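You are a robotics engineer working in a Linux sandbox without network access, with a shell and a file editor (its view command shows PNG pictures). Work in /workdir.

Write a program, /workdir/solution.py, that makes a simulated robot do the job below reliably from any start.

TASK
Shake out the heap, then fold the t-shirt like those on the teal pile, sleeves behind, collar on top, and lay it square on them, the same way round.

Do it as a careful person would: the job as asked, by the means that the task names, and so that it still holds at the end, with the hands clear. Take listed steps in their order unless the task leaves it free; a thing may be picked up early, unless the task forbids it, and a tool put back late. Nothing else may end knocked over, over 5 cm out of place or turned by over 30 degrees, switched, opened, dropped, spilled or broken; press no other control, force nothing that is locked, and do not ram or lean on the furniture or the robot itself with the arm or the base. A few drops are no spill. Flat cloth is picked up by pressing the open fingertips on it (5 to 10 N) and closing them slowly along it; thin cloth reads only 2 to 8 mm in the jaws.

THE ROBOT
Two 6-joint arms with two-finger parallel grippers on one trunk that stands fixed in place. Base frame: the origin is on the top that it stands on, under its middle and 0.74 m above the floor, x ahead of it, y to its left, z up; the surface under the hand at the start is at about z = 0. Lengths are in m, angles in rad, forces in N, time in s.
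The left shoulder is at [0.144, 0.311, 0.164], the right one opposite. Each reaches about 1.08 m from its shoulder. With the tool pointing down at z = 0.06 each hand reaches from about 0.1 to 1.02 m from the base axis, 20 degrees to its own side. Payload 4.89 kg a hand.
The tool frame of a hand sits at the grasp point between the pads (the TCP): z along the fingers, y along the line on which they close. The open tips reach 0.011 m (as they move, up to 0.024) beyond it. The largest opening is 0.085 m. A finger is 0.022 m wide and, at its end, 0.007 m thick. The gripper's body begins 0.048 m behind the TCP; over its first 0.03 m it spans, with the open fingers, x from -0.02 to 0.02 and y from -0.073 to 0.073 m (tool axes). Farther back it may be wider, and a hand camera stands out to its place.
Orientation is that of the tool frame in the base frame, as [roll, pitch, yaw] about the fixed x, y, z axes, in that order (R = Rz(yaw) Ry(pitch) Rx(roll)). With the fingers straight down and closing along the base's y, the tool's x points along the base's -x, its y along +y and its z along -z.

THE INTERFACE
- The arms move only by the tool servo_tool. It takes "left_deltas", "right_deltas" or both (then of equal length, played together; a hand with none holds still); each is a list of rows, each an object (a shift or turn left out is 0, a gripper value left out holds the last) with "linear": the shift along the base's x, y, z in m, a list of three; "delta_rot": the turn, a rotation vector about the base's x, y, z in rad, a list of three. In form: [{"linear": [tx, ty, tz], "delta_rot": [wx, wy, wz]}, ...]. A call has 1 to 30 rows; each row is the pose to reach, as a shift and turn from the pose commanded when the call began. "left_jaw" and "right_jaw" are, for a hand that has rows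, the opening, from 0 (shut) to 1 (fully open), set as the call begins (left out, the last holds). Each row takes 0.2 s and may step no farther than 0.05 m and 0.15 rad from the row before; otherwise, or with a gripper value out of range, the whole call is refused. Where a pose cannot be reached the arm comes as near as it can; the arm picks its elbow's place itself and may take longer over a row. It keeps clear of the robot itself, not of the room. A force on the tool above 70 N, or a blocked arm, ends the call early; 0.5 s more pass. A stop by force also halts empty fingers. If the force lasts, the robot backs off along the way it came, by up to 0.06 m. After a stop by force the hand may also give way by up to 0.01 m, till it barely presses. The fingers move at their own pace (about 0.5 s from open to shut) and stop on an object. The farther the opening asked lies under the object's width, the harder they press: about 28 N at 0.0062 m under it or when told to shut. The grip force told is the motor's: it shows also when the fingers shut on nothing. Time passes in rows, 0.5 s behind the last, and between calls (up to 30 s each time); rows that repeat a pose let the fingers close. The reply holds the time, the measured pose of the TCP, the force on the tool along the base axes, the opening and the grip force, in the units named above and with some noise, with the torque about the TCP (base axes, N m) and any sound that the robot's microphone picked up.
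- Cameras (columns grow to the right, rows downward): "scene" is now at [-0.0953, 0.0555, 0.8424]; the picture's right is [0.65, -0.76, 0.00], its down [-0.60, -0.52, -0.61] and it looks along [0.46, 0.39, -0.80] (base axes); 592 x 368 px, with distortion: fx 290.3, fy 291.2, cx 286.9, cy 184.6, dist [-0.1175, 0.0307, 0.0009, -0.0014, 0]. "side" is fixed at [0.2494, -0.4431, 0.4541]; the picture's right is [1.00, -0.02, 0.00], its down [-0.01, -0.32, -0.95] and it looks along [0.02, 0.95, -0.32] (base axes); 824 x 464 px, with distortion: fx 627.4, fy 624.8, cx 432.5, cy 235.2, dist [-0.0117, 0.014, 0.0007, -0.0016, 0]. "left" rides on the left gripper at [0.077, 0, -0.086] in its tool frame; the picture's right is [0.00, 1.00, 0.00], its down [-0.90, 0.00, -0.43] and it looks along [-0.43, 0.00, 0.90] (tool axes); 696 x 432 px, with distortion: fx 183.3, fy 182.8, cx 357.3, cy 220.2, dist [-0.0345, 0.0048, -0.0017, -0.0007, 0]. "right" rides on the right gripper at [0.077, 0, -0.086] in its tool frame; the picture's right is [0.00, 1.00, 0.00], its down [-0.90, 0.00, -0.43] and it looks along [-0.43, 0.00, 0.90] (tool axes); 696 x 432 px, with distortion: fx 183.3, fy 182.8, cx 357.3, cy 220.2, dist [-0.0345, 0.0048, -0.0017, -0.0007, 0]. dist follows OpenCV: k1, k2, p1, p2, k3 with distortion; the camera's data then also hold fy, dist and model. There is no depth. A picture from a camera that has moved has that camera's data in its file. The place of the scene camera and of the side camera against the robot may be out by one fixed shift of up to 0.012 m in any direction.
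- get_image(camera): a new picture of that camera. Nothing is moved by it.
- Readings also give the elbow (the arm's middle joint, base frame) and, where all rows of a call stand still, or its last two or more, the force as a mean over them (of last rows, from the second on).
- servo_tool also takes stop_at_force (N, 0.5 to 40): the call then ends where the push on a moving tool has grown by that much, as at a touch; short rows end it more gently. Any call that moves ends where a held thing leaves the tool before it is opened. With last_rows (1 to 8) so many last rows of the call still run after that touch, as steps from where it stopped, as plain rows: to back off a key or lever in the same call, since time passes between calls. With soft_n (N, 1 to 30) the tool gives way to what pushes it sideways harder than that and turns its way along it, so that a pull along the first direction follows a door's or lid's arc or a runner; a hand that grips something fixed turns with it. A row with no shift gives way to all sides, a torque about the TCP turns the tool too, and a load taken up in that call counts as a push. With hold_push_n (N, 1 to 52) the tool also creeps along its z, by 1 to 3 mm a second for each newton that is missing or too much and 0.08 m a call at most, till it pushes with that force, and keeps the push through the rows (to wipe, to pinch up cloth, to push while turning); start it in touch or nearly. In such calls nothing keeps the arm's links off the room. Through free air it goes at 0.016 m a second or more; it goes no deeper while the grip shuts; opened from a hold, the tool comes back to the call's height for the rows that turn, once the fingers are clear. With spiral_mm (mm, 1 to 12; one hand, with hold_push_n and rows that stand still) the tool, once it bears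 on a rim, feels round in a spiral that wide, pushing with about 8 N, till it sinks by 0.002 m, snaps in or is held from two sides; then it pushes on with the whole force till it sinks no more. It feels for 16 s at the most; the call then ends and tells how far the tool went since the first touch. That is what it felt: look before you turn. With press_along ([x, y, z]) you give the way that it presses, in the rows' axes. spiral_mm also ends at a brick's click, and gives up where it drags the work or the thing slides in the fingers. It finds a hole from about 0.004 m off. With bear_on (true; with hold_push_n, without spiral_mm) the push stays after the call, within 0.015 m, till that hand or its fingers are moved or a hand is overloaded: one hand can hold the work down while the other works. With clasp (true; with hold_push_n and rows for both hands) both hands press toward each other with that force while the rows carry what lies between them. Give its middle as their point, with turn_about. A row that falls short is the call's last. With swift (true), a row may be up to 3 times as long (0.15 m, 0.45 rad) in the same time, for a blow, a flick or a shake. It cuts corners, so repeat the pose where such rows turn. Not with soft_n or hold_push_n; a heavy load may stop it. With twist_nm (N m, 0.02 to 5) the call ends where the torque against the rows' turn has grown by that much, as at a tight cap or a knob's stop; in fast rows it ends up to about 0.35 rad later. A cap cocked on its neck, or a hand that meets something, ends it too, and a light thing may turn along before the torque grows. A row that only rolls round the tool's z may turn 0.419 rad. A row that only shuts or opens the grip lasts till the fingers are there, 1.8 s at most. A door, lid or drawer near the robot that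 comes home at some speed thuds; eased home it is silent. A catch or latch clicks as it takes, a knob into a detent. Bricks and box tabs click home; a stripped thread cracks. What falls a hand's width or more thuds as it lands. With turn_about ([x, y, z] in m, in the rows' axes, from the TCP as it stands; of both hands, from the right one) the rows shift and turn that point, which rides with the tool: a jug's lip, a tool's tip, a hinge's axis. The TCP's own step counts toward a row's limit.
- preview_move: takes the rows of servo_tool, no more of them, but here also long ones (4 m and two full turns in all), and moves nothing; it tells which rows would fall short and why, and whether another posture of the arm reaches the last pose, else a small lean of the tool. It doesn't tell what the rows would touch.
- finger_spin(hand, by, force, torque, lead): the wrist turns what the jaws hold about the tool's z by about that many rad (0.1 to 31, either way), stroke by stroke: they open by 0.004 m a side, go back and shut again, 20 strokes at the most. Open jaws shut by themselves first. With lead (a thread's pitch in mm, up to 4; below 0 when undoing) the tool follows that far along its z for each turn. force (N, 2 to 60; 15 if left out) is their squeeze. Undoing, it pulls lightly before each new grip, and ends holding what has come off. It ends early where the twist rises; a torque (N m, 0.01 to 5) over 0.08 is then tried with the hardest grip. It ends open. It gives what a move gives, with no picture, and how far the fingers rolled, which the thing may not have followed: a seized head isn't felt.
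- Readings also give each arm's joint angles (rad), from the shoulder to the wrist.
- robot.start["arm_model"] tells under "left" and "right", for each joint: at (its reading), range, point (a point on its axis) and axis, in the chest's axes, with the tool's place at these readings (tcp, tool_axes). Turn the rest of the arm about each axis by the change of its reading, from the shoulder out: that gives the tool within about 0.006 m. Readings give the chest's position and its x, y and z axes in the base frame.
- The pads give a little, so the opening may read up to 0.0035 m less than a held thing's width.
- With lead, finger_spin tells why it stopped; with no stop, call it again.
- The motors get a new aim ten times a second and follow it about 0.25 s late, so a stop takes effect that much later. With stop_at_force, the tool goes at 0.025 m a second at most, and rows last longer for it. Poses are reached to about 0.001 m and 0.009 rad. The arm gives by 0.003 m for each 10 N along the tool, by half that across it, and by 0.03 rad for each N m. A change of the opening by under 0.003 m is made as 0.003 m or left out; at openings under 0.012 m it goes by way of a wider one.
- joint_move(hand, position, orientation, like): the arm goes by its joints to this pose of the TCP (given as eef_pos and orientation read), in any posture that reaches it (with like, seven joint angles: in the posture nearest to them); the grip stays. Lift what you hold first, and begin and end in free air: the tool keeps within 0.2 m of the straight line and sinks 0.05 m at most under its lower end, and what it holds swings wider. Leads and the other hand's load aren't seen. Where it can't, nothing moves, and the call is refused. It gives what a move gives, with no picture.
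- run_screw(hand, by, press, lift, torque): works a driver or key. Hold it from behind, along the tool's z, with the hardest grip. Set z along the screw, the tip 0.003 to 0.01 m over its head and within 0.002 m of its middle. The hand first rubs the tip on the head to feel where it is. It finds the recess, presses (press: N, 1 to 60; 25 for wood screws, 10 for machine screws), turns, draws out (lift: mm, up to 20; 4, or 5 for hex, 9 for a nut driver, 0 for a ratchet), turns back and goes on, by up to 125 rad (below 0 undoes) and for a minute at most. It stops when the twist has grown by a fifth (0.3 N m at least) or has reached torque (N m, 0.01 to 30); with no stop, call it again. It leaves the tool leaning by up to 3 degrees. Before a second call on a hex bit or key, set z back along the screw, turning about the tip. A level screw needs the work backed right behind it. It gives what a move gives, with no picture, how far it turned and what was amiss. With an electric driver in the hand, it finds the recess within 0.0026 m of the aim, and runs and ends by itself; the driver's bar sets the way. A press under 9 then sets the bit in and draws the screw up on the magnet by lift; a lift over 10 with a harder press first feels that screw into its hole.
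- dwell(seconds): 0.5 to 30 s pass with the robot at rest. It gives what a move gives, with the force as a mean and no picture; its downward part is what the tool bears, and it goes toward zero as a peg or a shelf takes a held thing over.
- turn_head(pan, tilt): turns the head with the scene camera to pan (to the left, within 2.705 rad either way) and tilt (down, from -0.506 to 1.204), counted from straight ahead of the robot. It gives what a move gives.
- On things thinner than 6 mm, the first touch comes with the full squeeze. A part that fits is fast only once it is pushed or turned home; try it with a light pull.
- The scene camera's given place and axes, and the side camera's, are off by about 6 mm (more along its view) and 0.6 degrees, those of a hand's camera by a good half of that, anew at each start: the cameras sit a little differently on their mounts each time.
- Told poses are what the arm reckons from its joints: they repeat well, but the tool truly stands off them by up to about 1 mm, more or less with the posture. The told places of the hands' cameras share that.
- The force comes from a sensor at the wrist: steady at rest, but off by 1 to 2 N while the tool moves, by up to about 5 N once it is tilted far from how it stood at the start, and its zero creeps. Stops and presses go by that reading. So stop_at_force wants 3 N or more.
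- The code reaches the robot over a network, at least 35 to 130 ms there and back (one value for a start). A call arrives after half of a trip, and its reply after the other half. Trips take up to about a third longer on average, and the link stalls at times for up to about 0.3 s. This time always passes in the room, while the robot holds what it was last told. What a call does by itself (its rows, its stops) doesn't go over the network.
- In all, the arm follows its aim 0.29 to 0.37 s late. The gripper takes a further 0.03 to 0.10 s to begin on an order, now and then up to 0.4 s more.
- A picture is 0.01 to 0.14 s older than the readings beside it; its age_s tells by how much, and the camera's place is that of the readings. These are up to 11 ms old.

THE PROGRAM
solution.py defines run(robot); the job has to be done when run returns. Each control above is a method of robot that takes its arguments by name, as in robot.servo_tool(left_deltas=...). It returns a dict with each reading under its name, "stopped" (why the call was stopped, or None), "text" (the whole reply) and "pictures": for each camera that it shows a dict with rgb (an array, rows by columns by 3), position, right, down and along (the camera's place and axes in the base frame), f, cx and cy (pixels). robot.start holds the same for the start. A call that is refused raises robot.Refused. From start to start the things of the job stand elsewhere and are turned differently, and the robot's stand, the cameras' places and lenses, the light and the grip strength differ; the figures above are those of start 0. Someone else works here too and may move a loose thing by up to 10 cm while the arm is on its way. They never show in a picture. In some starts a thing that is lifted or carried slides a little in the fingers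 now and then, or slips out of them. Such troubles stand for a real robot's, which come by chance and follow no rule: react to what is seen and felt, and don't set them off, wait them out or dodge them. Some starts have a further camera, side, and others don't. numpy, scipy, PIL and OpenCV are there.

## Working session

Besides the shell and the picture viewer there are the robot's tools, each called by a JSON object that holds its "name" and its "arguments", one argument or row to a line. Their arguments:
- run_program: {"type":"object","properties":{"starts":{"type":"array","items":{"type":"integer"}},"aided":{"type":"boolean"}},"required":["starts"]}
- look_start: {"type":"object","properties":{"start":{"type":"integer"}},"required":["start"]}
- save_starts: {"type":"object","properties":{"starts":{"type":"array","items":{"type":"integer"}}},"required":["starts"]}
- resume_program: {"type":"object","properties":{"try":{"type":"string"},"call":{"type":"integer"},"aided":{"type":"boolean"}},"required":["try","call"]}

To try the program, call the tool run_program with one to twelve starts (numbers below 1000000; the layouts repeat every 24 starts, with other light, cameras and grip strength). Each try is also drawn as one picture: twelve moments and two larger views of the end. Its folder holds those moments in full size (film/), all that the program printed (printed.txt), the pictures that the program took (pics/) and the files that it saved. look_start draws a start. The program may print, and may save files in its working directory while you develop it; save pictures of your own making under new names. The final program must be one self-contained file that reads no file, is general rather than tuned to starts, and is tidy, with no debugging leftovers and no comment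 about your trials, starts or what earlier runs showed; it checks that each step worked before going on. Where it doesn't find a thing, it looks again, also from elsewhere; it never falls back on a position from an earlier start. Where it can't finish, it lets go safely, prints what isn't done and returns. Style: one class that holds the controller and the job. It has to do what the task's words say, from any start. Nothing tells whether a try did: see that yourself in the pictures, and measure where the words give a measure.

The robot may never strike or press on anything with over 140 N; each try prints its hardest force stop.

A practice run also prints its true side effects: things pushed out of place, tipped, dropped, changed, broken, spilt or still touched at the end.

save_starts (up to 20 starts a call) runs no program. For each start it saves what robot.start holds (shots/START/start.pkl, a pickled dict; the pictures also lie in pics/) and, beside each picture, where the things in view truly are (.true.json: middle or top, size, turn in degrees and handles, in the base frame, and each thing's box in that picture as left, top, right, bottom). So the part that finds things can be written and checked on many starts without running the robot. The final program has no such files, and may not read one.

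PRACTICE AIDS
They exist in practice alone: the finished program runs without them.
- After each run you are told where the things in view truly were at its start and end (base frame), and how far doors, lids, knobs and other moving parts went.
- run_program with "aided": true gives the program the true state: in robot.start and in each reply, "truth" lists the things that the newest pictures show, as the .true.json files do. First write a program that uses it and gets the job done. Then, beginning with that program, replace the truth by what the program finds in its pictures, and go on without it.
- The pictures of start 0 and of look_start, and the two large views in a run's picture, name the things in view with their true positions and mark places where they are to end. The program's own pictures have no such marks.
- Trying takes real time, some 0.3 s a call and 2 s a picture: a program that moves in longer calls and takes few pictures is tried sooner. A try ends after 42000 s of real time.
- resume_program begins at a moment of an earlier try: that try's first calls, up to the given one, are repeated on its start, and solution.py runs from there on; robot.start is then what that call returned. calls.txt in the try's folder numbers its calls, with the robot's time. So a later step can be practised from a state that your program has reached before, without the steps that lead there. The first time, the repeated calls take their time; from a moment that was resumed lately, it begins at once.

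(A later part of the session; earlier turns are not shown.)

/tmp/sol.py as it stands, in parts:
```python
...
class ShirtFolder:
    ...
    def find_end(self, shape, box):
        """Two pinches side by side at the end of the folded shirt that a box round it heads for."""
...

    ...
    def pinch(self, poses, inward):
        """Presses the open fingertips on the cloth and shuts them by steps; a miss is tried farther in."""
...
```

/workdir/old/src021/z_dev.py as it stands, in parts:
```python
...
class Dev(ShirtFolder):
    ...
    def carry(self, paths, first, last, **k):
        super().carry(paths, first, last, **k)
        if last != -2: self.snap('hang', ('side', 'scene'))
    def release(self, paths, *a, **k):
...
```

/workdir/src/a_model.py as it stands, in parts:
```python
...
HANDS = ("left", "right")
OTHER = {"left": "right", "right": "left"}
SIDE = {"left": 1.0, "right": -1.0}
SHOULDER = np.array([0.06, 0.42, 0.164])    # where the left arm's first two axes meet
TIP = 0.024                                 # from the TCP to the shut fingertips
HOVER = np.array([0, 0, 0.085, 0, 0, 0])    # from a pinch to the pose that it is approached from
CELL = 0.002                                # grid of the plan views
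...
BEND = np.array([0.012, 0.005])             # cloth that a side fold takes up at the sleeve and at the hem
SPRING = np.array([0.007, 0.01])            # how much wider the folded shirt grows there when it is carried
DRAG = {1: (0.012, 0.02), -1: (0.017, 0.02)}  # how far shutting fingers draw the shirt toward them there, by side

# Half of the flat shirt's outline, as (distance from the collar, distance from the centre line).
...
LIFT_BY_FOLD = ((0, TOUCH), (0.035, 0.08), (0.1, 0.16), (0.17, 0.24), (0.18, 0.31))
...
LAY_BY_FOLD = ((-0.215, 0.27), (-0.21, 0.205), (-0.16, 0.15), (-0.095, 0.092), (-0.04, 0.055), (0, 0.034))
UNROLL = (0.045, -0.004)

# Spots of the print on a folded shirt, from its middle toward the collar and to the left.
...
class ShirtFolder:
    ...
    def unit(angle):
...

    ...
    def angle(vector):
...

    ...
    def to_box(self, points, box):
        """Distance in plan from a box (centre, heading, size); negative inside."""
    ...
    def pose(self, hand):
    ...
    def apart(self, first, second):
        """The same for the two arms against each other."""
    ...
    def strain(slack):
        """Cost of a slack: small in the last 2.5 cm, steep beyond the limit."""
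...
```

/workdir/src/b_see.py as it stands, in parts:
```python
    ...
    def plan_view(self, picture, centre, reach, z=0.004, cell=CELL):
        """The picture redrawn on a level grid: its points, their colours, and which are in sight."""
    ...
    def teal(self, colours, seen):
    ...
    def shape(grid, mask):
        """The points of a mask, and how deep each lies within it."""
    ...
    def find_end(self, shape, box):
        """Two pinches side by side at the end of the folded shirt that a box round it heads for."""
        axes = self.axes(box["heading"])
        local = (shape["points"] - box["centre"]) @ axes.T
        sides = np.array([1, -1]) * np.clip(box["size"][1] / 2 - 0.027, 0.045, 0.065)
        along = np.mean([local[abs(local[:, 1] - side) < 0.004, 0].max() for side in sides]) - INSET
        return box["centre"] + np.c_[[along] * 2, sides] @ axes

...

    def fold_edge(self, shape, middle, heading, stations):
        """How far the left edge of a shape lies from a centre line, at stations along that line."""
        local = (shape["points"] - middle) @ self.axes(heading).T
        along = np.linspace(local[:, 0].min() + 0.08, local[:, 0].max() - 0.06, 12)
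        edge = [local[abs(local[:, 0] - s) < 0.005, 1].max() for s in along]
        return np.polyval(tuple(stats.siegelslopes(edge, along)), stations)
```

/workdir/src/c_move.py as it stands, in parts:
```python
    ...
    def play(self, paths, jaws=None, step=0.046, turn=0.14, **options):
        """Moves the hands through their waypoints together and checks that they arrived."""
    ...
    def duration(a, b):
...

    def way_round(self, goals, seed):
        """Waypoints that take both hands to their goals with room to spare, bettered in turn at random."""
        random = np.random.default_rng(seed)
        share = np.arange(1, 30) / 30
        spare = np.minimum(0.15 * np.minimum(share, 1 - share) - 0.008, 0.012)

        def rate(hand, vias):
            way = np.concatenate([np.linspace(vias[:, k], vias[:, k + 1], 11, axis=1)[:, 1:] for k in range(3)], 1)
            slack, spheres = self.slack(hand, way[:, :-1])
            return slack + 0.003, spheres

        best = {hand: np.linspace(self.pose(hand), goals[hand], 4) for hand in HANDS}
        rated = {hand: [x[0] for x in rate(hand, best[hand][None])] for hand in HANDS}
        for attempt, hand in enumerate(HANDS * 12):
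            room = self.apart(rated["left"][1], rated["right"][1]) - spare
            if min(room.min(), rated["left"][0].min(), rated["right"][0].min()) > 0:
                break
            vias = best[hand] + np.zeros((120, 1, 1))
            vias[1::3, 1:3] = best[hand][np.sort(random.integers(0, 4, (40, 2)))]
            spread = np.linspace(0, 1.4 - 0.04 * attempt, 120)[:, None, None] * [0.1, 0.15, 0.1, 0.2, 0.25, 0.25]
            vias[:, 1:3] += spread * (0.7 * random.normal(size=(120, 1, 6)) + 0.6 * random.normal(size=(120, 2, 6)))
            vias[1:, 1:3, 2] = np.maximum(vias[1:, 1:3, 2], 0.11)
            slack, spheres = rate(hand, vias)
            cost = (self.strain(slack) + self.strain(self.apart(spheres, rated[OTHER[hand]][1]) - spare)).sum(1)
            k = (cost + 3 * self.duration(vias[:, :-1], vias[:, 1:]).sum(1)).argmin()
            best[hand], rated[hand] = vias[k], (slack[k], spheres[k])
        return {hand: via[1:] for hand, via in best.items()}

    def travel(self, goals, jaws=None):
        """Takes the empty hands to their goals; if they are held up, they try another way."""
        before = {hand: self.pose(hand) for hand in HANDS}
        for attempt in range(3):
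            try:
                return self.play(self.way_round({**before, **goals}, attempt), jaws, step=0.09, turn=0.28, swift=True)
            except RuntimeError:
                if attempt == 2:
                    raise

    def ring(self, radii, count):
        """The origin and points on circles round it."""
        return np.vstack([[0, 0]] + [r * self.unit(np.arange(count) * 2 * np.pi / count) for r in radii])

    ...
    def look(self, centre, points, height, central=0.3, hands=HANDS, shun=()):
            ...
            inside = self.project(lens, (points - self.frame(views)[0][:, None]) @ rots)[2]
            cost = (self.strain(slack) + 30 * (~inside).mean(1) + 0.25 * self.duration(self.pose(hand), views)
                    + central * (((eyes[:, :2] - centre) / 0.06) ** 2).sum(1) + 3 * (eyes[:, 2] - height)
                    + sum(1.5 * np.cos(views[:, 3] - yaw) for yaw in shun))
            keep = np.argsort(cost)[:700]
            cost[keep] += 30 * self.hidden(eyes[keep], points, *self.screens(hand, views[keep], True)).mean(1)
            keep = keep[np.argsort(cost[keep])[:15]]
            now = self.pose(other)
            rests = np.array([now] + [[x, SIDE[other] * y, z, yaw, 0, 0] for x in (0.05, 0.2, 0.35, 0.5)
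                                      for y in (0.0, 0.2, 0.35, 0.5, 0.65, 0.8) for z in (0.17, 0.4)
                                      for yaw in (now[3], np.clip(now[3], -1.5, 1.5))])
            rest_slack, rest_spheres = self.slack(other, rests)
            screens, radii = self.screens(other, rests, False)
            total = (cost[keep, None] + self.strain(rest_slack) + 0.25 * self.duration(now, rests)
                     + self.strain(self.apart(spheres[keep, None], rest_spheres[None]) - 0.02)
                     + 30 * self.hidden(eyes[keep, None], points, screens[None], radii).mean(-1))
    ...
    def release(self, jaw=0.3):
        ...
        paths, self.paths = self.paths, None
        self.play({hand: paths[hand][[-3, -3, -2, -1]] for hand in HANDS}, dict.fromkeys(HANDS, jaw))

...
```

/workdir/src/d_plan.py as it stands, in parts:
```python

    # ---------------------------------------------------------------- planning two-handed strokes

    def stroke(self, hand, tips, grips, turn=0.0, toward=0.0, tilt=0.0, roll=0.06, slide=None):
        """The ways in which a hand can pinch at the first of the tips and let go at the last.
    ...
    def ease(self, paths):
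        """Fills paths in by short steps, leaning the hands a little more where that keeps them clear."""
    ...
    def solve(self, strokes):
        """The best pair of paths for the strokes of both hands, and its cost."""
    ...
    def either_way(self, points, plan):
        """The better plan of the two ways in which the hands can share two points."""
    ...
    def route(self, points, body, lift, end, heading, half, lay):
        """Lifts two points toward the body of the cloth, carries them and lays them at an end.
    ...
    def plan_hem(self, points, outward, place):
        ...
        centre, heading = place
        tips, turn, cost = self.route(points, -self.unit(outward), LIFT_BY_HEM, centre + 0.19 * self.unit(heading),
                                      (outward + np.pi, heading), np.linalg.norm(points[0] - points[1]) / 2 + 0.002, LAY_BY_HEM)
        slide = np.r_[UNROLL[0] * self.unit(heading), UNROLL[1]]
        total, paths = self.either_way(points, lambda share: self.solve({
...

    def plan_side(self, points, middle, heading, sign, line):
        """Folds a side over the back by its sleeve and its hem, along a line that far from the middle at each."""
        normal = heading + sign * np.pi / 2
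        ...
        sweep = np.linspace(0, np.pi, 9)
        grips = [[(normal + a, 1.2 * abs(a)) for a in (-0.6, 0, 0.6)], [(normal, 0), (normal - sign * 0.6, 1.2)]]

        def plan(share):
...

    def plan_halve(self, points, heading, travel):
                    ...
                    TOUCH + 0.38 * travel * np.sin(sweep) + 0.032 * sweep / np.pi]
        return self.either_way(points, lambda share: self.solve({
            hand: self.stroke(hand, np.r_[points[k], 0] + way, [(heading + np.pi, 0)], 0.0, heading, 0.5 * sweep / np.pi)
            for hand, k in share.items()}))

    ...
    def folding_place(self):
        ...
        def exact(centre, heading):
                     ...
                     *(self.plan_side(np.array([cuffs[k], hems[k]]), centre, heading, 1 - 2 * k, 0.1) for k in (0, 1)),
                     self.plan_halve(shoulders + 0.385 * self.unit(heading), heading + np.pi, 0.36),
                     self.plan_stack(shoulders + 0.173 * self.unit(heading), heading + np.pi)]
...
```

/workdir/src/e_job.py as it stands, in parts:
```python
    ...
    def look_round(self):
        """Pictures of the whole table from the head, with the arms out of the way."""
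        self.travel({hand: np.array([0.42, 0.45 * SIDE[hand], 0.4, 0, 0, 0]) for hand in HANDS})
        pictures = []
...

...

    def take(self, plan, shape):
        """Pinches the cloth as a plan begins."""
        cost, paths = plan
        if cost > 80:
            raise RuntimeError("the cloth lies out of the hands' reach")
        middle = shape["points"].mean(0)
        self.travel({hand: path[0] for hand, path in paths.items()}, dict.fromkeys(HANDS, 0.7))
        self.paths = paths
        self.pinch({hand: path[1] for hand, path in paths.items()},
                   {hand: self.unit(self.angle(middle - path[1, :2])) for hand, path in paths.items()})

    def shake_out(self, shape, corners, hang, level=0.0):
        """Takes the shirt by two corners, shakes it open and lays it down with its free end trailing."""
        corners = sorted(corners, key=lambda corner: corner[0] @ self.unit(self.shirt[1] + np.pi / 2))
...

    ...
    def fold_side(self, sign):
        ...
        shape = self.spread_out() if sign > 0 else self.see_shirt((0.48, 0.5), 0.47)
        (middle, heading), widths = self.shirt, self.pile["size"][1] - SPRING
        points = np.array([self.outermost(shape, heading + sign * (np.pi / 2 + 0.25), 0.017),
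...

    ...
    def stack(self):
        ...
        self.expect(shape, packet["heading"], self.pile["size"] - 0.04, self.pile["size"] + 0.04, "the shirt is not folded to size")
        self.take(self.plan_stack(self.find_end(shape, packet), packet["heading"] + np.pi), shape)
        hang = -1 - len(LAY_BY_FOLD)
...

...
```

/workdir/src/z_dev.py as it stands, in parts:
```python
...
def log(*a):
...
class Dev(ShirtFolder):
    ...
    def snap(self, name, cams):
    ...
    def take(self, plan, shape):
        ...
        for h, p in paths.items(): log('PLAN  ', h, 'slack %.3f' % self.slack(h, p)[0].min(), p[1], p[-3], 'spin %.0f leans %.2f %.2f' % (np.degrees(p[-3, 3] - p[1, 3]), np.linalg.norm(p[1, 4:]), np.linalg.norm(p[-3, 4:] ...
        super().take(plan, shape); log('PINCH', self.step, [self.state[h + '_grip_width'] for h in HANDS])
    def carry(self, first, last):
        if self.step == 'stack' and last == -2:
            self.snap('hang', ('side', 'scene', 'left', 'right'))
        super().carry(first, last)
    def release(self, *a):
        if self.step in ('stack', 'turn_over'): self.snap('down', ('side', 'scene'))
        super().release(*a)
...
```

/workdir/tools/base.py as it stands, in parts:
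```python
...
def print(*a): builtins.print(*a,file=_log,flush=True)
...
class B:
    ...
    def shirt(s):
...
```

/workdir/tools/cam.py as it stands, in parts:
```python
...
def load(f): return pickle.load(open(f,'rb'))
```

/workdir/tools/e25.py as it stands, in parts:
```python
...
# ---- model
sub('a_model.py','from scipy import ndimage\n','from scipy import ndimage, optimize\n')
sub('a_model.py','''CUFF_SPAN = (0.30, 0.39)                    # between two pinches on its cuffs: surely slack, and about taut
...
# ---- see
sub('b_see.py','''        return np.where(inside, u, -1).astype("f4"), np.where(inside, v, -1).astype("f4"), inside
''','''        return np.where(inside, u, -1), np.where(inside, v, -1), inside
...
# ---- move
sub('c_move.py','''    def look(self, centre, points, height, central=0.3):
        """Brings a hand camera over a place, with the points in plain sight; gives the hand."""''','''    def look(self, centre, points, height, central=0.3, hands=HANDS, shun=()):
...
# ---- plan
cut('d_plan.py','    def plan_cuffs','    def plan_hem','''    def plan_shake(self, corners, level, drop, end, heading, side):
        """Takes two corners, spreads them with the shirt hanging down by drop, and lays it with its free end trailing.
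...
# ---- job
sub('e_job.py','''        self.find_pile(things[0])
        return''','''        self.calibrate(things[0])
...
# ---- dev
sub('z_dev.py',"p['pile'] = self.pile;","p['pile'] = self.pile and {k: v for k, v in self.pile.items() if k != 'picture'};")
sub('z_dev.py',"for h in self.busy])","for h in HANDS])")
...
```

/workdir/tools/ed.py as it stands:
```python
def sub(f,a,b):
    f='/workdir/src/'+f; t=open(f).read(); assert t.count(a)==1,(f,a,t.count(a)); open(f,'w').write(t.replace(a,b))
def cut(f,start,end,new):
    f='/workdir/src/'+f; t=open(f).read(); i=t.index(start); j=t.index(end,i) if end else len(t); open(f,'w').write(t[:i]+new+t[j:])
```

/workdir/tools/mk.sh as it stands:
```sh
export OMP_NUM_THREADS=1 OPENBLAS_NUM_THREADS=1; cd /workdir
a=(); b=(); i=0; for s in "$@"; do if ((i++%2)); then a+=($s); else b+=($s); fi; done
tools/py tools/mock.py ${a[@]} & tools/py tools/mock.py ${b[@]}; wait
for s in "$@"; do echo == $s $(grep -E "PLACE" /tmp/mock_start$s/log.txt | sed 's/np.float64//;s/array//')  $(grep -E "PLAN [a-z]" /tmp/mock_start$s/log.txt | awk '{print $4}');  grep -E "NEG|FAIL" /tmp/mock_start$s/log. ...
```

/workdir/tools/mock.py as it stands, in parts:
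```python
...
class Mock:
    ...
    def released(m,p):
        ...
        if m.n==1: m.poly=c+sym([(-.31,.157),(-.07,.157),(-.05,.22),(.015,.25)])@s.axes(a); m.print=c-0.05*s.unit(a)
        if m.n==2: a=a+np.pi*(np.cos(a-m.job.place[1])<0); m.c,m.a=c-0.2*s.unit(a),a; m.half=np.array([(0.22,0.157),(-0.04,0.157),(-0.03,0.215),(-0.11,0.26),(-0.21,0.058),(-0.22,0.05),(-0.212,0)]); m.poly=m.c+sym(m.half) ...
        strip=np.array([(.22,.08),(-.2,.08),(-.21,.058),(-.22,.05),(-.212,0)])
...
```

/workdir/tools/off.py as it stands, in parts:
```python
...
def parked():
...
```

View /workdir/runs/026_start1025/film.png

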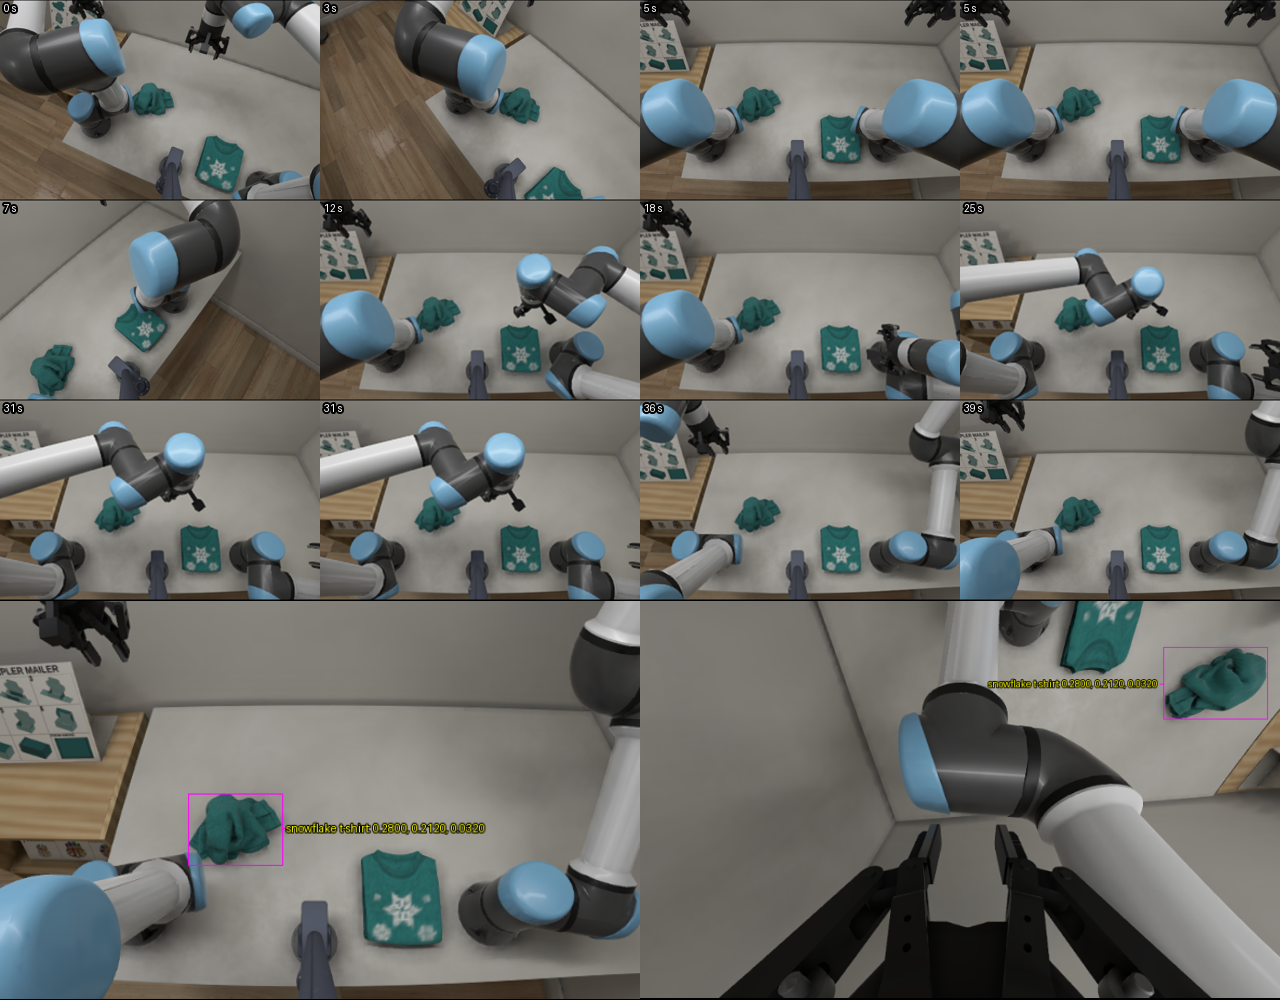

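```bash
cd /workdir && cat > /tmp/e27.py <<'E'
from ed import *
sub('a_model.py','''SPRING = np.array([0.007, 0.01])            # how much wider the folded shirt grows there when it is carried
DRAG = {1: (0.012, 0.02), -1: (0.017, 0.02)}  # how far shutting fingers draw the shirt toward them there, by side
''','''NARROWER = np.array([0.007, 0.03])          # than the pile there: folds spring open, and the hem must lie hidden
DRAG = np.array([0.013, 0.018])             # about how far shutting fingers draw the shirt toward them there
SWERVE = 0.08                               # turn of a held packet for each rad that one hand leans ahead of the other
''')
sub('a_model.py','''UNROLL = (0.045, -0.004)
''','')
sub('a_model.py','''TIP = 0.024 ''','''HOME = {hand: np.array([0.42, 0.45 * SIDE[hand], 0.4, 0, 0, 0]) for hand in HANDS}
TIP = 0.024 ''')
cut('c_move.py','    def way_round','    def ring','''    def way_round(self, goals, seed):
        """Waypoints that take both hands to their goals, bettered in turn at random, and the room that they lack."""
        random = np.random.default_rng(seed)
        share = np.arange(31) / 30
        spare = np.minimum(0.15 * np.minimum(share, 1 - share) - 0.008, 0.012)

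        def rate(hand, vias):
            way = np.concatenate([vias[:, :1]] + [np.linspace(vias[:, k], vias[:, k + 1], 11, axis=1)[:, 1:] for k in range(3)], 1)
            slack, spheres = self.slack(hand, way)
            return slack + 0.003 - min(0, *slack[0, [0, -1]]), spheres

        def lack():
            room = self.apart(rated["left"][1], rated["right"][1]) - spare
            return -min(room.min() - min(0, *room[[0, -1]]), rated["left"][0].min(), rated["right"][0].min())

        best = {hand: np.linspace(self.pose(hand), goals[hand], 4) for hand in HANDS}
        rated = {hand: [x[0] for x in rate(hand, best[hand][None])] for hand in HANDS}
        for attempt, hand in enumerate(HANDS * 12):
            if lack() <= 0:
                break
            vias = best[hand] + np.zeros((120, 1, 1))
            vias[1::3, 1:3] = best[hand][np.sort(random.integers(0, 4, (40, 2)))]
            vias[2::6, 1:3, 0] = HOME[hand][0] - 0.1
            spread = np.linspace(0, 1.4 - 0.04 * attempt, 120)[:, None, None] * [0.1, 0.15, 0.1, 0.2, 0.25, 0.25]
            vias[:, 1:3] += spread * (0.7 * random.normal(size=(120, 1, 6)) + 0.6 * random.normal(size=(120, 2, 6)))
            vias[1:, 1:3, 2] = np.maximum(vias[1:, 1:3, 2], 0.11)
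            slack, spheres = rate(hand, vias)
            cost = (self.strain(slack) + self.strain(self.apart(spheres, rated[OTHER[hand]][1]) - spare)).sum(1)
            k = (cost + 3 * self.duration(vias[:, :-1], vias[:, 1:]).sum(1)).argmin()
            best[hand], rated[hand] = vias[k], (slack[k], spheres[k])
        return {hand: via[1:] for hand, via in best.items()}, lack()

    def travel(self, goals, jaws=None):
        """Takes the empty hands to their goals; if no way is clear or they are held up, by way of their home poses."""
        for attempt, aim in enumerate((goals, goals, HOME, goals, HOME, goals)):
            way, lack = self.way_round(aim, attempt)
            if lack < 0.012 + 0.002 * attempt:
                with suppress(RuntimeError):
                    self.play(way, jaws, step=0.09, turn=0.28, swift=True)
                    if aim is goals:
                        return
        raise RuntimeError("the hands found no way to their goals")

''')
sub('c_move.py','for x in (0.05, 0.2, 0.35, 0.5)','for x in (0.2, 0.35, 0.5)')
sub('e_job.py','self.travel({hand: np.array([0.42, 0.45 * SIDE[hand], 0.4, 0, 0, 0]) for hand in HANDS})','self.travel(HOME)')
sub('d_plan.py','centre + 0.19 * self.unit(heading)','centre + 0.17 * self.unit(heading)')
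sub('d_plan.py','np.r_[UNROLL[0] * self.unit(heading), UNROLL[1]]','np.r_[0.07 * self.unit(heading), -0.007]')
E
tools/py /tmp/e27.py; cat > src/zz_var.py <<'E'
LIMIT = {'shake_out': 130, 'turn_over': 175}
def variant(n):
    pass
E
grep -n "travel(" src/*.py; grep -n "SPRING\|DRAG" src/*.py; sed -i 's/self.pile\["size"\]\[1\] - SPRING/self.pile["size"][1] - NARROWER/' src/e_job.py; time tools/py tools/places.py 5 15
```

```text
src/c_move.py:74:    def travel(self, goals, jaws=None):
src/c_move.py:128:        self.travel(best[2], {best[1]: 1.0})
src/e_job.py:6:        self.travel(HOME)
src/e_job.py:76:        self.travel({hand: path[0] for hand, path in paths.items()}, dict.fromkeys(HANDS, 0.7))
src/a_model.py:25:DRAG = np.array([0.013, 0.018])             # about how far shutting fingers draw the shirt toward them there
src/e_job.py:138:        (middle, heading), widths = self.shirt, self.pile["size"][1] - SPRING
src/e_job.py:145:        self.take(self.plan_side(points, middle, heading, sign, DRAG[sign] + widths - edge), shape)
5 pile [0.315 0.014] -2.57 cpu 61 57
   (21.6, 10.1, [0.49, -0.26], -1.57, [1.7, 0.5, 0.6, 4.7, 4.0])
   (21.7, 10.4, [0.48, -0.26], -1.57, [2.0, 0.3, 0.6, 4.4, 4.0])
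   (21.7, 10.4, [0.48, -0.26], -1.57, [2.0, 0.3, 0.6, 4.4, 4.0])
   (22.7, 5.4, [0.53, -0.3], -1.74, [1.8, 1.9, 4.7, 4.9, 4.1])
   (23.7, 7.9, [0.49, -0.27], -1.57, [1.6, 0.6, 0.6, 8.9, 4.0])
   (24.9, 9.8, [0.5, -0.26], -1.57, [1.5, 0.7, 4.2, 4.5, 4.1])
   (25.9, 10.4, [0.49, -0.26], -1.53, [1.6, 0.4, 0.4, 9.1, 4.0])
   (26.7, 9.9, [0.49, -0.26], -1.62, [1.8, 0.8, 6.0, 4.1, 4.0])
15 pile [0.293 0.04 ] -1.98 cpu 58 52
   (15.9, 3.9, [0.53, -0.3], -1.79, [1.8, 1.7, 1.3, 4.2, 3.0])
   (16.5, 3.7, [0.54, -0.3], -1.79, [1.9, 1.9, 1.4, 4.5, 3.0])
   (18.9, 3.7, [0.54, -0.3], -1.74, [1.7, 1.8, 0.9, 7.7, 3.0])
   (19.0, 3.8, [0.52, -0.3], -1.79, [1.6, 1.6, 1.2, 7.8, 3.0])
   (22.1, 2.0, [0.54, -0.26], -2.88, [1.8, 13.6, 0.5, 1.8, 2.5])
   (22.5, 3.9, [0.54, -0.3], -1.83, [1.8, 2.3, 7.7, 3.8, 3.1])
   (23.0, 1.3, [0.53, -0.26], -2.88, [1.9, 15.1, 0.6, 1.7, 2.4])
   (23.0, 3.8, [0.54, -0.25], -2.88, [2.1, 12.4, 0.5, 1.7, 2.5])
real	1m59.468s
user	1m42.261s
sys	0m16.051s
```

View /workdir/view/a.png

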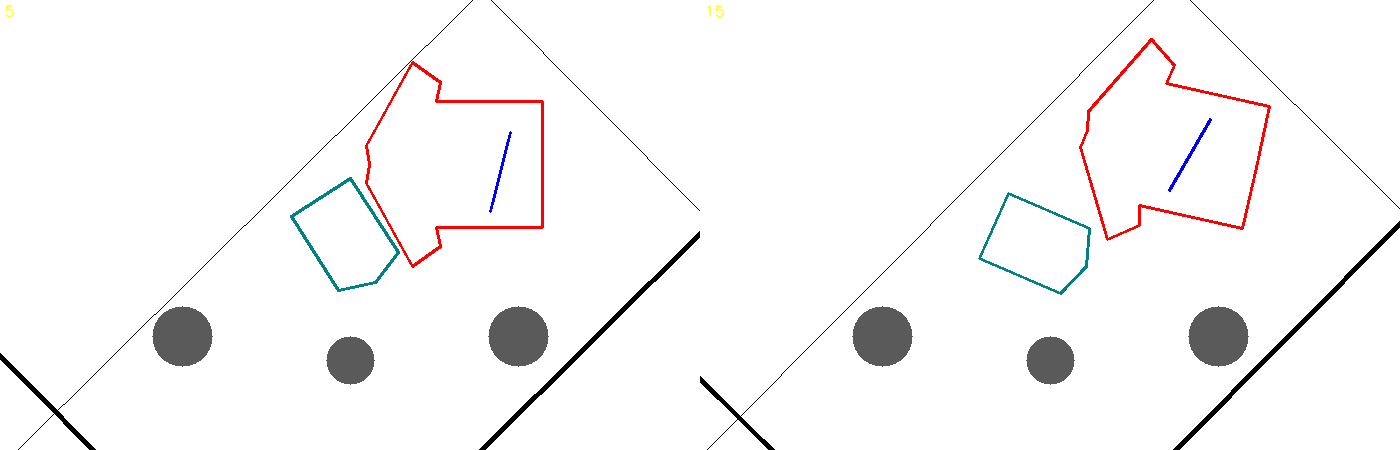

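```bash
cd /workdir && cat > /tmp/e27b.py <<'E'
from ed import *
sub('a_model.py','''DRAG = np.array([0.013, 0.018])             # about how far shutting fingers draw the shirt toward them there
''','''DRAG = 0.015                                # about how far shutting fingers draw the shirt toward them
''')
sub('b_see.py','''    def fold_edge(self''','''    def drift(self, before, after, sign):
        """How much more than DRAG the shirt has slid toward a side between two pictures, as a line over its length."""
        middle, axes = self.shirt[0], self.axes(self.shirt[1]) * [[1], [sign]]
        depths, clear = [], True
        for picture in (before, after):
            grid, colours, seen = self.plan_view(picture, middle, 0.32)
            cloth = self.teal(colours, seen)
            depths.append(ndimage.distance_transform_edt(cloth) - ndimage.distance_transform_edt(~cloth) - cloth + 0.5)
            clear &= ndimage.binary_erosion(seen, iterations=10)
        local = (grid - middle) @ axes.T
        rim = clear & (abs(depths[0]) < 1) & (abs(local + [0, 0.05]) < [0.25, 0.13]).all(-1) & (self.to_box(grid, self.pile) > 0.04)

        def misfit(x):
            shift = np.c_[[x[2]] * rim.sum(), DRAG / CELL + x[1] + x[0] * local[rim][:, 0] / 0.2] @ axes
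            return np.r_[ndimage.map_coordinates(depths[1], (np.argwhere(rim) + shift).T, order=1), [1.5, 1, 1] * x]
        return optimize.least_squares(misfit, np.zeros(3), loss="soft_l1").x[:2] * CELL / [0.2, 1]

    def fold_edge(self''')
sub('b_see.py','0.027, 0.045, 0.065)','0.025, 0.052, 0.065)')
sub('d_plan.py','[(normal, 0), (normal - sign * 0.6, 1.2)]]','[(normal, 0), (normal - sign * 0.6, 1.2), (normal + sign * 0.5, 3)]]')
cut('d_plan.py','''        return self.either_way(points, lambda share: self.solve({
            hand: self.stroke(hand, np.r_[points[k], 0] + way''','    # ----------------------------------------------------------------','''        grips = [(heading + np.pi + a, 6 * abs(a)) for a in (-0.5, 0, 0.5)]
        return self.either_way(points, lambda share: self.solve({
            hand: self.stroke(hand, np.r_[points[k], 0] + way, grips, 0.0, heading, 0.5 * sweep / np.pi) for hand, k in share.items()}))

    def plan_stack(self, points, heading, swerves=(0,)):
        """Takes the packet at two points of its fold and lays it on the pile the other way up, its collar landing first.

        The packet swerves toward the hand that leans more toward the collar; the lay is turned against that."""
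        pile, plans = self.pile, []
        ahead, left = self.axes(pile["heading"])
        end = pile["centre"] - (pile["size"][0] / 2 - 0.049) * ahead
        for swerve in swerves:
            tips, turn, cost = self.route(points, self.unit(heading), LIFT_BY_FOLD, end, (heading, pile["heading"] + np.pi - swerve),
                                          np.linalg.norm(points[0] - points[1]) / 2, np.add(LAY_BY_FOLD, [0, pile["top"]]))
            total, paths = self.either_way(points, lambda share: self.solve({
                hand: self.stroke(hand, tips[k], [(heading + np.pi, 0)], turn, roll=0.15) for hand, k in share.items()}))
            across = paths["left"][-3] - paths["right"][-3]
            remaining = SWERVE * np.sign(across[:2] @ left) * across[4:] @ ahead - swerve
            plans.append((total + cost + 0.1 * turn[-1] ** 2 + 3000 * remaining ** 2 * (len(swerves) > 1), paths))
        return min(plans, key=lambda plan: plan[0])

''')
sub('d_plan.py','shoulders + 0.385 * self.unit(heading), heading + np.pi, 0.36)','shoulders + 0.4 * self.unit(heading), heading + np.pi, 0.375)')
cut('e_job.py','    def take(self','    def shake_out','''    def take(self, plan, shape):
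        """Pinches the cloth as a plan begins; gives the head's picture from just before."""
        cost, paths = plan
        if cost > 80:
            raise RuntimeError("the cloth lies out of the hands' reach")
        middle = shape["points"].mean(0)
        self.travel({hand: path[0] for hand, path in paths.items()}, dict.fromkeys(HANDS, 0.7))
        self.paths, before = paths, self.picture("scene")
        self.pinch({hand: path[1] for hand, path in paths.items()},
                   {hand: self.unit(self.angle(middle - path[1, :2])) for hand, path in paths.items()})
        return before

''')
sub('e_job.py','''        self.take(self.plan_side(points, middle, heading, sign, DRAG[sign] + widths - edge), shape)
''','''        before = self.take(self.plan_side(points, middle, heading, sign, DRAG + widths - edge), shape)
        drift, out = self.drift(before, self.picture("scene"), sign), self.unit(heading + sign * np.pi / 2)
        for path in self.paths.values():
            inward = (path[1, :2] - path[:, :2]) @ out
            more = np.clip(np.polyval(drift, (path[1, :2] - middle) @ self.unit(heading)), -DRAG, DRAG)
            path[:, :2] += np.outer(2 * more * np.minimum(inward / inward[-3], 1), out)
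''')
sub('z_dev.py',"super().take(plan, shape); log('PINCH', self.step, [self.state[h + '_grip_width'] for h in HANDS])","r = super().take(plan, shape); log('PINCH', self.step, [self.state[h + '_grip_width'] for h in HANDS]); return r\n    def drift(self, *a):\n        r = super().drift(*a); log('DRIFT', a[2], DRAG + np.polyval(r, [-0.1, 0.2]), self.shirt); return r")
sub('z_dev.py',"if self.step in ('stack', 'turn_over'): self.snap('down', ('side', 'scene'))","if self.step == 'stack': self.snap('down', ('side', 'scene', 'left', 'right'))")
sub('z_dev.py',"self.snap('hang', ('side', 'scene', 'left', 'right'))","self.snap('hang', ('side', 'scene'))")
E
tools/py /tmp/e27b.py; sed -i 's/m.c,m.a=c-0.2\*s.unit(a),a/m.c,m.a=c-0.17*s.unit(a),a/' tools/mock.py; time bash tools/mk.sh 5 17 15 1 13 22 2 6 10 16 14 18
```

```text
17 t 145.9 cpu 39 released 6 {}
5 t 142.1 cpu 87 released 6 {}
1 t 149.5 cpu 62 released 6 {}
22 t 146.7 cpu 64 released 6 {}
15 t 141.7 cpu 84 released 6 {}
6 t 146.9 cpu 42 released 6 {('fold_side', 'work'): -0.002}
13 t 147.1 cpu 58 released 6 {}
2 t 142.7 cpu 32 released 6 {}
16 t 146.5 cpu 61 released 6 {('fold_side', 'free'): -0.004, ('fold_side', 'work'): -0.009}
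10 t 144.5 cpu 17 released 6 {}
18 t 148.1 cpu 33 released 6 {}
14 t 145.3 cpu 35 released 6 {}
== 5 PLACE [ 0.5 -0.29] -1.57 cpu 72 1.1 1.3 0.4 0.2 5.9 3.8
== 17 PLACE [0.4 0. ] -1.05 cpu 29 1.0 0.2 0.1 0.1 1.4 4.8
== 15 PLACE [ 0.52 -0.29] -1.61 cpu 69 0.5 1.2 0.6 0.2 5.7 2.9
== 1 PLACE [0.38 0.02] -1.31 cpu 51 3.0 0.6 0.1 0.3 1.7 6.7
== 13 PLACE [ 0.32 -0.15] 2.62 cpu 50 1.2 1.9 3.1 0.4 2.5 2.7
== 22 PLACE [ 0.34 -0.15] 2.62 cpu 54 1.7 1.9 2.6 0.3 2.5 2.3
== 2 PLACE [0.4 0.02] -0.92 cpu 25 0.9 0.2 0.1 0.1 1.4 4.6
== 6 PLACE [0.36 0.06] 1.18 cpu 31 1.9 0.5 0.8 0.2 1.6 5.7
== 10 PLACE [0.4 0.06] -1.05 cpu 9 1.5 0.4 0.1 0.2 1.6 3.9
== 16 PLACE [ 0.32 -0.17] 2.71 cpu 52 1.5 2.0 5.8 0.4 3.6 2.8
NEG apart [-0.005 -0.005 -0.009  0.003  0.012]
== 14 PLACE [0.34 0.08] 1.05 cpu 27 2.0 0.4 1.0 0.1 1.5 4.5
== 18 PLACE [0.36 0.02] -1.31 cpu 24 2.0 0.6 0.1 0.7 1.9 3.9
real	5m12.901s
user	8m47.248s
sys	1m16.614s
```

```bash
cd /workdir && cat > /tmp/e27c.py <<'E'
from ed import *
sub('e_job.py','self.take(self.plan_stack(self.find_end(shape, packet), packet["heading"] + np.pi), shape)','self.take(self.plan_stack(self.find_end(shape, packet), packet["heading"] + np.pi, np.linspace(-0.05, 0.1, 7)), shape)')
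sub('c_move.py','self.play({hand: paths[hand][[-3, -3, -2, -1]] for hand in HANDS}, dict.fromkeys(HANDS, jaw))','''rest = {hand: paths[hand][[-3, -3, -2, -1]] + self.pose(hand) - paths[hand][-3] for hand in HANDS}
        self.play(self.ease(rest), dict.fromkeys(HANDS, jaw))''')
E
tools/py /tmp/e27c.py; cat > /tmp/t.py <<'E'
from off import *
s=parked()
for n,sh in ((1008,([0.36,0.059],-1.28)),(1017,([0.297,-0.172],2.717))):
    p=load(sorted(glob.glob('/workdir/runs/026_start%d/*turn_over_downsc.pkl'%n))[0])[0]; s.pile=p['pile']; s.shirt=(np.array(sh[0]),sh[1])
    for sign in (1,-1):
        for d in (0,0.01,0.028):
            q=dict(p,position=p['position']+np.r_[d*s.unit(sh[1]+sign*np.pi/2),0]); t=time.time()
            print(n,sign,d,0.015+np.polyval(s.drift(p,q,sign),[-0.1,0.2]),'%.2f'%(time.time()-t))
E
tools/py /tmp/t.py
```

```text
1008 1 0 [0. 0.] 0.08
1008 1 0.01 [0.01 0.01] 0.07
1008 1 0.028 [0.028 0.028] 0.07
1008 -1 0 [-0.  0.] 0.07
1008 -1 0.01 [0.01 0.01] 0.06
1008 -1 0.028 [0.028 0.028] 0.06
1017 1 0 [-0.  0.] 0.07
1017 1 0.01 [0.01 0.01] 0.07
1017 1 0.028 [0.028 0.028] 0.06
1017 -1 0 [0.002 0.007] 0.08
1017 -1 0.01 [0.011 0.014] 0.06
1017 -1 0.028 [0.024 0.015] 0.06
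```

```bash
cd /workdir && bash tools/mk.sh 2 10 && grep -A2 "PLAN stack" /tmp/mock_start2/log.txt /tmp/mock_start10/log.txt | cut -c1-220 && cat src/*.py > solution.py && cp -r src old/src027
```

```text
10 t 144.7 cpu 21 released 6 {}
2 t 142.9 cpu 38 released 6 {}
== 2 PLACE [0.4 0.02] -0.92 cpu 29 0.9 0.2 0.1 0.1 1.4 4.8
== 10 PLACE [0.4 0.06] -1.05 cpu 10 1.5 0.4 0.1 0.2 1.6 3.8
/tmp/mock_start2/log.txt:PLAN stack cost 4.8 apart 0.006
/tmp/mock_start2/log.txt-PLAN   left slack 0.052 [ 0.419  0.091  0.003 -2.487  0.29   0.033] [ 0.058 -0.148  0.072 -1.744  0.445  0.271] spin 43 leans 0.29 0.52
/tmp/mock_start2/log.txt-PLAN   right slack 0.012 [ 0.325  0.019  0.003  0.655 -0.107 -0.271] [ 0.038 -0.264  0.072  1.398 -0.333  0.455] spin 43 leans 0.29 0.56
--
/tmp/mock_start10/log.txt:PLAN stack cost 3.8 apart 0.004
/tmp/mock_start10/log.txt-PLAN   left slack 0.041 [ 0.429  0.128  0.003 -2.62   0.291 -0.005] [ 0.042 -0.128  0.072 -1.723  0.445  0.274] spin 51 leans 0.29 0.52
/tmp/mock_start10/log.txt-PLAN   right slack 0.007 [ 0.327  0.069  0.003  0.522 -0.142 -0.255] [ 0.024 -0.244  0.072  1.419 -0.149  0.274] spin 51 leans 0.29 0.31
```

{"name": "run_program", "arguments": {
  "starts": [1033,1034,1037,1038,1042,1045,1046,1047,1048,1049,1050,1054]
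}}

```text
start 1033: the program ran to its end; ended at 226 s after 119 calls; force stops 0; side effects: none; picture: runs/027_start1033/film.png
truly, at the start (base frame, m): snowflake t-shirt middle [0.269, 0.269, 0.032], its own corners (two of the hem, then the upper outer ends) [[0.191, 0.254, 0.001], [0.262, 0.271, 0.001], [0.33, 0.177, 0.001], [0.205, 0.338, 0.001]], the middle of its top edge [0.355, 0.256, 0.005], 21% lying open
truly, at the end (base frame, m): snowflake t-shirt middle [0.061, -0.185, 0.06], its own corners (two of the hem, then the upper outer ends) [[0.168, -0.144, 0.049], [0.162, -0.185, 0.05], [0.06, -0.149, 0.062], [0.069, -0.206, 0.062]], the middle of its top edge [0.165, -0.165, 0.053], 22% lying open; folded teal t-shirt middle [0.083, -0.181, 0.031], turned -83.0 degrees; folded teal t-shirt middle [0.092, -0.175, 0.01], turned -84.0 degrees

start 1034: the program ran to its end; ended at 238 s after 123 calls; force stops 0; side effects: none; picture: runs/027_start1034/film.png
truly, at the start (base frame, m): snowflake t-shirt middle [0.294, 0.233, 0.032], its own corners (two of the hem, then the upper outer ends) [[0.22, 0.261, 0.001], [0.29, 0.239, 0.001], [0.3, 0.123, 0.001], [0.275, 0.326, 0.001]], the middle of its top edge [0.362, 0.179, 0.005], 21% lying open
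truly, at the end (base frame, m): snowflake t-shirt middle [0.088, -0.208, 0.058], its own corners (two of the hem, then the upper outer ends) [[0.188, -0.2, 0.049], [0.193, -0.245, 0.046], [0.115, -0.194, 0.059], [0.077, -0.213, 0.054]], the middle of its top edge [0.196, -0.222, 0.046], 24% lying open; folded teal t-shirt middle [0.108, -0.21, 0.031], turned -97.0 degrees; folded teal t-shirt middle [0.115, -0.215, 0.01], turned -98.0 degrees

start 1037: the program ran to its end; ended at 227 s after 117 calls; force stops 0; side effects: none; picture: runs/027_start1037/film.png
truly, at the start (base frame, m): snowflake t-shirt middle [0.477, -0.385, 0.032], its own corners (two of the hem, then the upper outer ends) [[0.529, -0.324, 0.002], [0.484, -0.382, 0.001], [0.372, -0.351, 0.001], [0.571, -0.399, 0.001]], the middle of its top edge [0.402, -0.429, 0.005], 21% lying open; folded teal t-shirt middle [0.327, 0.027, 0.031], turned 124.0 degrees; folded teal t-shirt middle [0.319, 0.026, 0.01], turned 123.0 degrees
truly, at the end (base frame, m): snowflake t-shirt middle [0.339, 0.034, 0.059], its own corners (two of the hem, then the upper outer ends) [[0.253, -0.065, 0.052], [0.258, 0.001, 0.048], [0.311, 0.014, 0.077], [0.312, 0.039, 0.078]], the middle of its top edge [0.261, -0.04, 0.054], 25% lying open; folded teal t-shirt middle [0.327, 0.027, 0.031], turned 124.0 degrees; folded teal t-shirt middle [0.319, 0.026, 0.01], turned 123.0 degrees

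start 1038: the program ran to its end; ended at 250 s after 124 calls; force stops 0; side effects: none; picture: runs/027_start1038/film.png
truly, at the start (base frame, m): snowflake t-shirt middle [0.256, 0.256, 0.032], its own corners (two of the hem, then the upper outer ends) [[0.184, 0.222, 0.001], [0.249, 0.256, 0.001], [0.339, 0.182, 0.001], [0.177, 0.307, 0.001]], the middle of its top edge [0.343, 0.266, 0.005], 20% lying open; mailer leaflet middle [0.569, 0.83, 0.113], turned -90.0 degrees
truly, at the end (base frame, m): snowflake t-shirt middle [0.044, -0.206, 0.058], its own corners (two of the hem, then the upper outer ends) [[0.137, -0.145, 0.058], [0.146, -0.235, 0.054], [0.051, -0.179, 0.055], [0.07, -0.248, 0.059]], the middle of its top edge [0.149, -0.188, 0.055], 25% lying open; folded teal t-shirt middle [0.064, -0.206, 0.031], turned -90.0 degrees; folded teal t-shirt middle [0.071, -0.206, 0.01], turned -92.0 degrees

start 1042: the program ran to its end; ended at 224 s after 121 calls; force stops 0; side effects: none; picture: runs/027_start1042/film.png
truly, at the start (base frame, m): snowflake t-shirt middle [0.307, 0.222, 0.032], its own corners (two of the hem, then the upper outer ends) [[0.229, 0.207, 0.001], [0.3, 0.224, 0.001], [0.369, 0.13, 0.001], [0.242, 0.291, 0.001]], the middle of its top edge [0.393, 0.21, 0.005], 21% lying open; mailer leaflet middle [0.619, 0.88, 0.113], turned -90.0 degrees
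truly, at the end (base frame, m): snowflake t-shirt middle [0.071, -0.194, 0.056], its own corners (two of the hem, then the upper outer ends) [[0.184, -0.16, 0.058], [0.174, -0.226, 0.048], [0.107, -0.213, 0.062], [0.086, -0.229, 0.057]], the middle of its top edge [0.179, -0.19, 0.061], 25% lying open; folded teal t-shirt middle [0.09, -0.197, 0.031], turned -98.0 degrees; folded teal t-shirt middle [0.096, -0.203, 0.01], turned -99.0 degrees

start 1045: the program ran to its end; ended at 234 s after 122 calls; force stops 0; side effects: none; picture: runs/027_start1045/film.png
truly, at the start (base frame, m): snowflake t-shirt middle [0.231, -0.241, 0.032], its own corners (two of the hem, then the upper outer ends) [[0.305, -0.271, 0.001], [0.236, -0.247, 0.001], [0.228, -0.131, 0.001], [0.249, -0.334, 0.001]], the middle of its top edge [0.165, -0.185, 0.005], 21% lying open; folded teal t-shirt middle [0.416, 0.19, 0.031], turned 87.0 degrees; folded teal t-shirt middle [0.408, 0.192, 0.01], turned 85.0 degrees
truly, at the end (base frame, m): snowflake t-shirt middle [0.436, 0.187, 0.056], its own corners (two of the hem, then the upper outer ends) [[0.321, 0.156, 0.049], [0.319, 0.228, 0.048], [0.449, 0.16, 0.055], [0.428, 0.224, 0.066]], the middle of its top edge [0.331, 0.194, 0.053], 25% lying open; folded teal t-shirt middle [0.416, 0.19, 0.031], turned 87.0 degrees; folded teal t-shirt middle [0.408, 0.192, 0.01], turned 85.0 degrees

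start 1046: the program ran to its end; ended at 233 s after 120 calls; force stops 0; side effects: none; picture: runs/027_start1046/film.png
truly, at the start (base frame, m): snowflake t-shirt middle [0.285, 0.287, 0.032], its own corners (two of the hem, then the upper outer ends) [[0.206, 0.28, 0.001], [0.278, 0.291, 0.001], [0.337, 0.191, 0.001], [0.227, 0.362, 0.001]], the middle of its top edge [0.369, 0.267, 0.005], 20% lying open; mailer leaflet middle [0.569, 0.83, 0.113], turned -90.0 degrees
truly, at the end (base frame, m): snowflake t-shirt middle [0.013, -0.196, 0.06], its own corners (two of the hem, then the upper outer ends) [[0.107, -0.194, 0.049], [0.098, -0.23, 0.065], [0.005, -0.209, 0.052], [0.015, -0.19, 0.071]], the middle of its top edge [0.117, -0.202, 0.051], 23% lying open; folded teal t-shirt middle [0.031, -0.196, 0.031], turned -96.0 degrees; folded teal t-shirt middle [0.038, -0.2, 0.01], turned -97.0 degrees

start 1047: the program ran to its end; ended at 179 s after 69 calls; force stops 0; side effects: none; picture: runs/027_start1047/film.png
truly, at the start (base frame, m): snowflake t-shirt middle [0.516, -0.359, 0.032], its own corners (two of the hem, then the upper outer ends) [[0.583, -0.317, 0.002], [0.524, -0.359, 0.001], [0.425, -0.298, 0.001], [0.602, -0.399, 0.001]], the middle of its top edge [0.432, -0.381, 0.005], 21% lying open; folded teal t-shirt middle [0.278, 0.037, 0.031], turned 158.0 degrees; folded teal t-shirt middle [0.276, 0.031, 0.01], turned 157.0 degrees
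truly, at the end (base frame, m): snowflake t-shirt middle [0.484, -0.325, 0.005], its own corners (two of the hem, then the upper outer ends) [[0.644, -0.519, 0.022], [0.34, -0.521, 0.019], [0.368, -0.248, 0.031], [0.697, -0.207, 0.014]], the middle of its top edge [0.463, -0.127, 0.003], 88% lying open
practice limit at turn_over

start 1048: the program ran to its end; ended at 227 s after 118 calls; force stops 0; side effects: none; picture: runs/027_start1048/film.png
truly, at the start (base frame, m): snowflake t-shirt middle [0.252, -0.312, 0.032], its own corners (two of the hem, then the upper outer ends) [[0.328, -0.289, 0.001], [0.26, -0.314, 0.001], [0.181, -0.228, 0.001], [0.324, -0.374, 0.001]], the middle of its top edge [0.165, -0.309, 0.005], 20% lying open; folded teal t-shirt middle [0.377, 0.182, 0.031], turned 75.0 degrees; folded teal t-shirt middle [0.371, 0.185, 0.01], turned 74.0 degrees
truly, at the end (base frame, m): snowflake t-shirt middle [0.389, 0.176, 0.056], its own corners (two of the hem, then the upper outer ends) [[0.288, 0.18, 0.06], [0.286, 0.255, 0.051], [0.394, 0.149, 0.053], [0.387, 0.196, 0.06]], the middle of its top edge [0.278, 0.207, 0.055], 25% lying open; folded teal t-shirt middle [0.377, 0.182, 0.031], turned 75.0 degrees; folded teal t-shirt middle [0.371, 0.185, 0.01], turned 74.0 degrees

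start 1049: the program ran to its end; ended at 215 s after 121 calls; force stops 0; side effects: none; picture: runs/027_start1049/film.png
truly, at the start (base frame, m): snowflake t-shirt middle [0.28, 0.212, 0.032], its own corners (two of the hem, then the upper outer ends) [[0.203, 0.23, 0.001], [0.275, 0.217, 0.001], [0.3, 0.104, 0.001], [0.249, 0.302, 0.001]], the middle of its top edge [0.355, 0.167, 0.005], 21% lying open; mailer leaflet middle [0.618, 0.88, 0.113], turned -90.0 degrees
truly, at the end (base frame, m): snowflake t-shirt middle [0.091, -0.202, 0.057], its own corners (two of the hem, then the upper outer ends) [[0.195, -0.182, 0.051], [0.193, -0.234, 0.058], [0.111, -0.164, 0.06], [0.109, -0.249, 0.062]], the middle of its top edge [0.197, -0.194, 0.054], 24% lying open; folded teal t-shirt middle [0.104, -0.204, 0.031], turned -93.0 degrees; folded teal t-shirt middle [0.112, -0.206, 0.01], turned -94.0 degrees

start 1050: the program ran to its end; ended at 233 s after 121 calls; force stops 0; side effects: none; picture: runs/027_start1050/film.png
truly, at the start (base frame, m): snowflake t-shirt middle [0.253, 0.173, 0.032], its own corners (two of the hem, then the upper outer ends) [[0.175, 0.164, 0.001], [0.246, 0.177, 0.001], [0.308, 0.078, 0.001], [0.194, 0.247, 0.001]], the middle of its top edge [0.339, 0.155, 0.005], 21% lying open
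truly, at the end (base frame, m): snowflake t-shirt middle [0.039, -0.181, 0.059], its own corners (two of the hem, then the upper outer ends) [[0.151, -0.171, 0.043], [0.118, -0.242, 0.062], [0.07, -0.16, 0.068], [0.065, -0.202, 0.059]], the middle of its top edge [0.147, -0.183, 0.052], 24% lying open; folded teal t-shirt middle [0.056, -0.183, 0.031], turned -99.0 degrees; folded teal t-shirt middle [0.063, -0.189, 0.01], turned -100.0 degrees

start 1054: the program ran to its end; ended at 17 s after 14 calls; force stops 0; side effects: none; picture: runs/027_start1054/film.png
truly, at the start (base frame, m): snowflake t-shirt middle [0.154, -0.235, 0.032], its own corners (two of the hem, then the upper outer ends) [[0.23, -0.213, 0.001], [0.161, -0.237, 0.001], [0.084, -0.149, 0.001], [0.224, -0.298, 0.001]], the middle of its top edge [0.067, -0.231, 0.005], 20% lying open; folded teal t-shirt middle [0.388, 0.197, 0.031], turned 73.0 degrees; folded teal t-shirt middle [0.382, 0.199, 0.01], turned 71.0 degrees
truly, at the end (base frame, m): snowflake t-shirt middle [0.154, -0.235, 0.032], its own corners (two of the hem, then the upper outer ends) [[0.23, -0.213, 0.001], [0.161, -0.237, 0.001], [0.084, -0.149, 0.001], [0.224, -0.298, 0.001]], the middle of its top edge [0.067, -0.231, 0.005], 20% lying open
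The shirt is not neatly folded on the pile: the hands found no way to their goals
```

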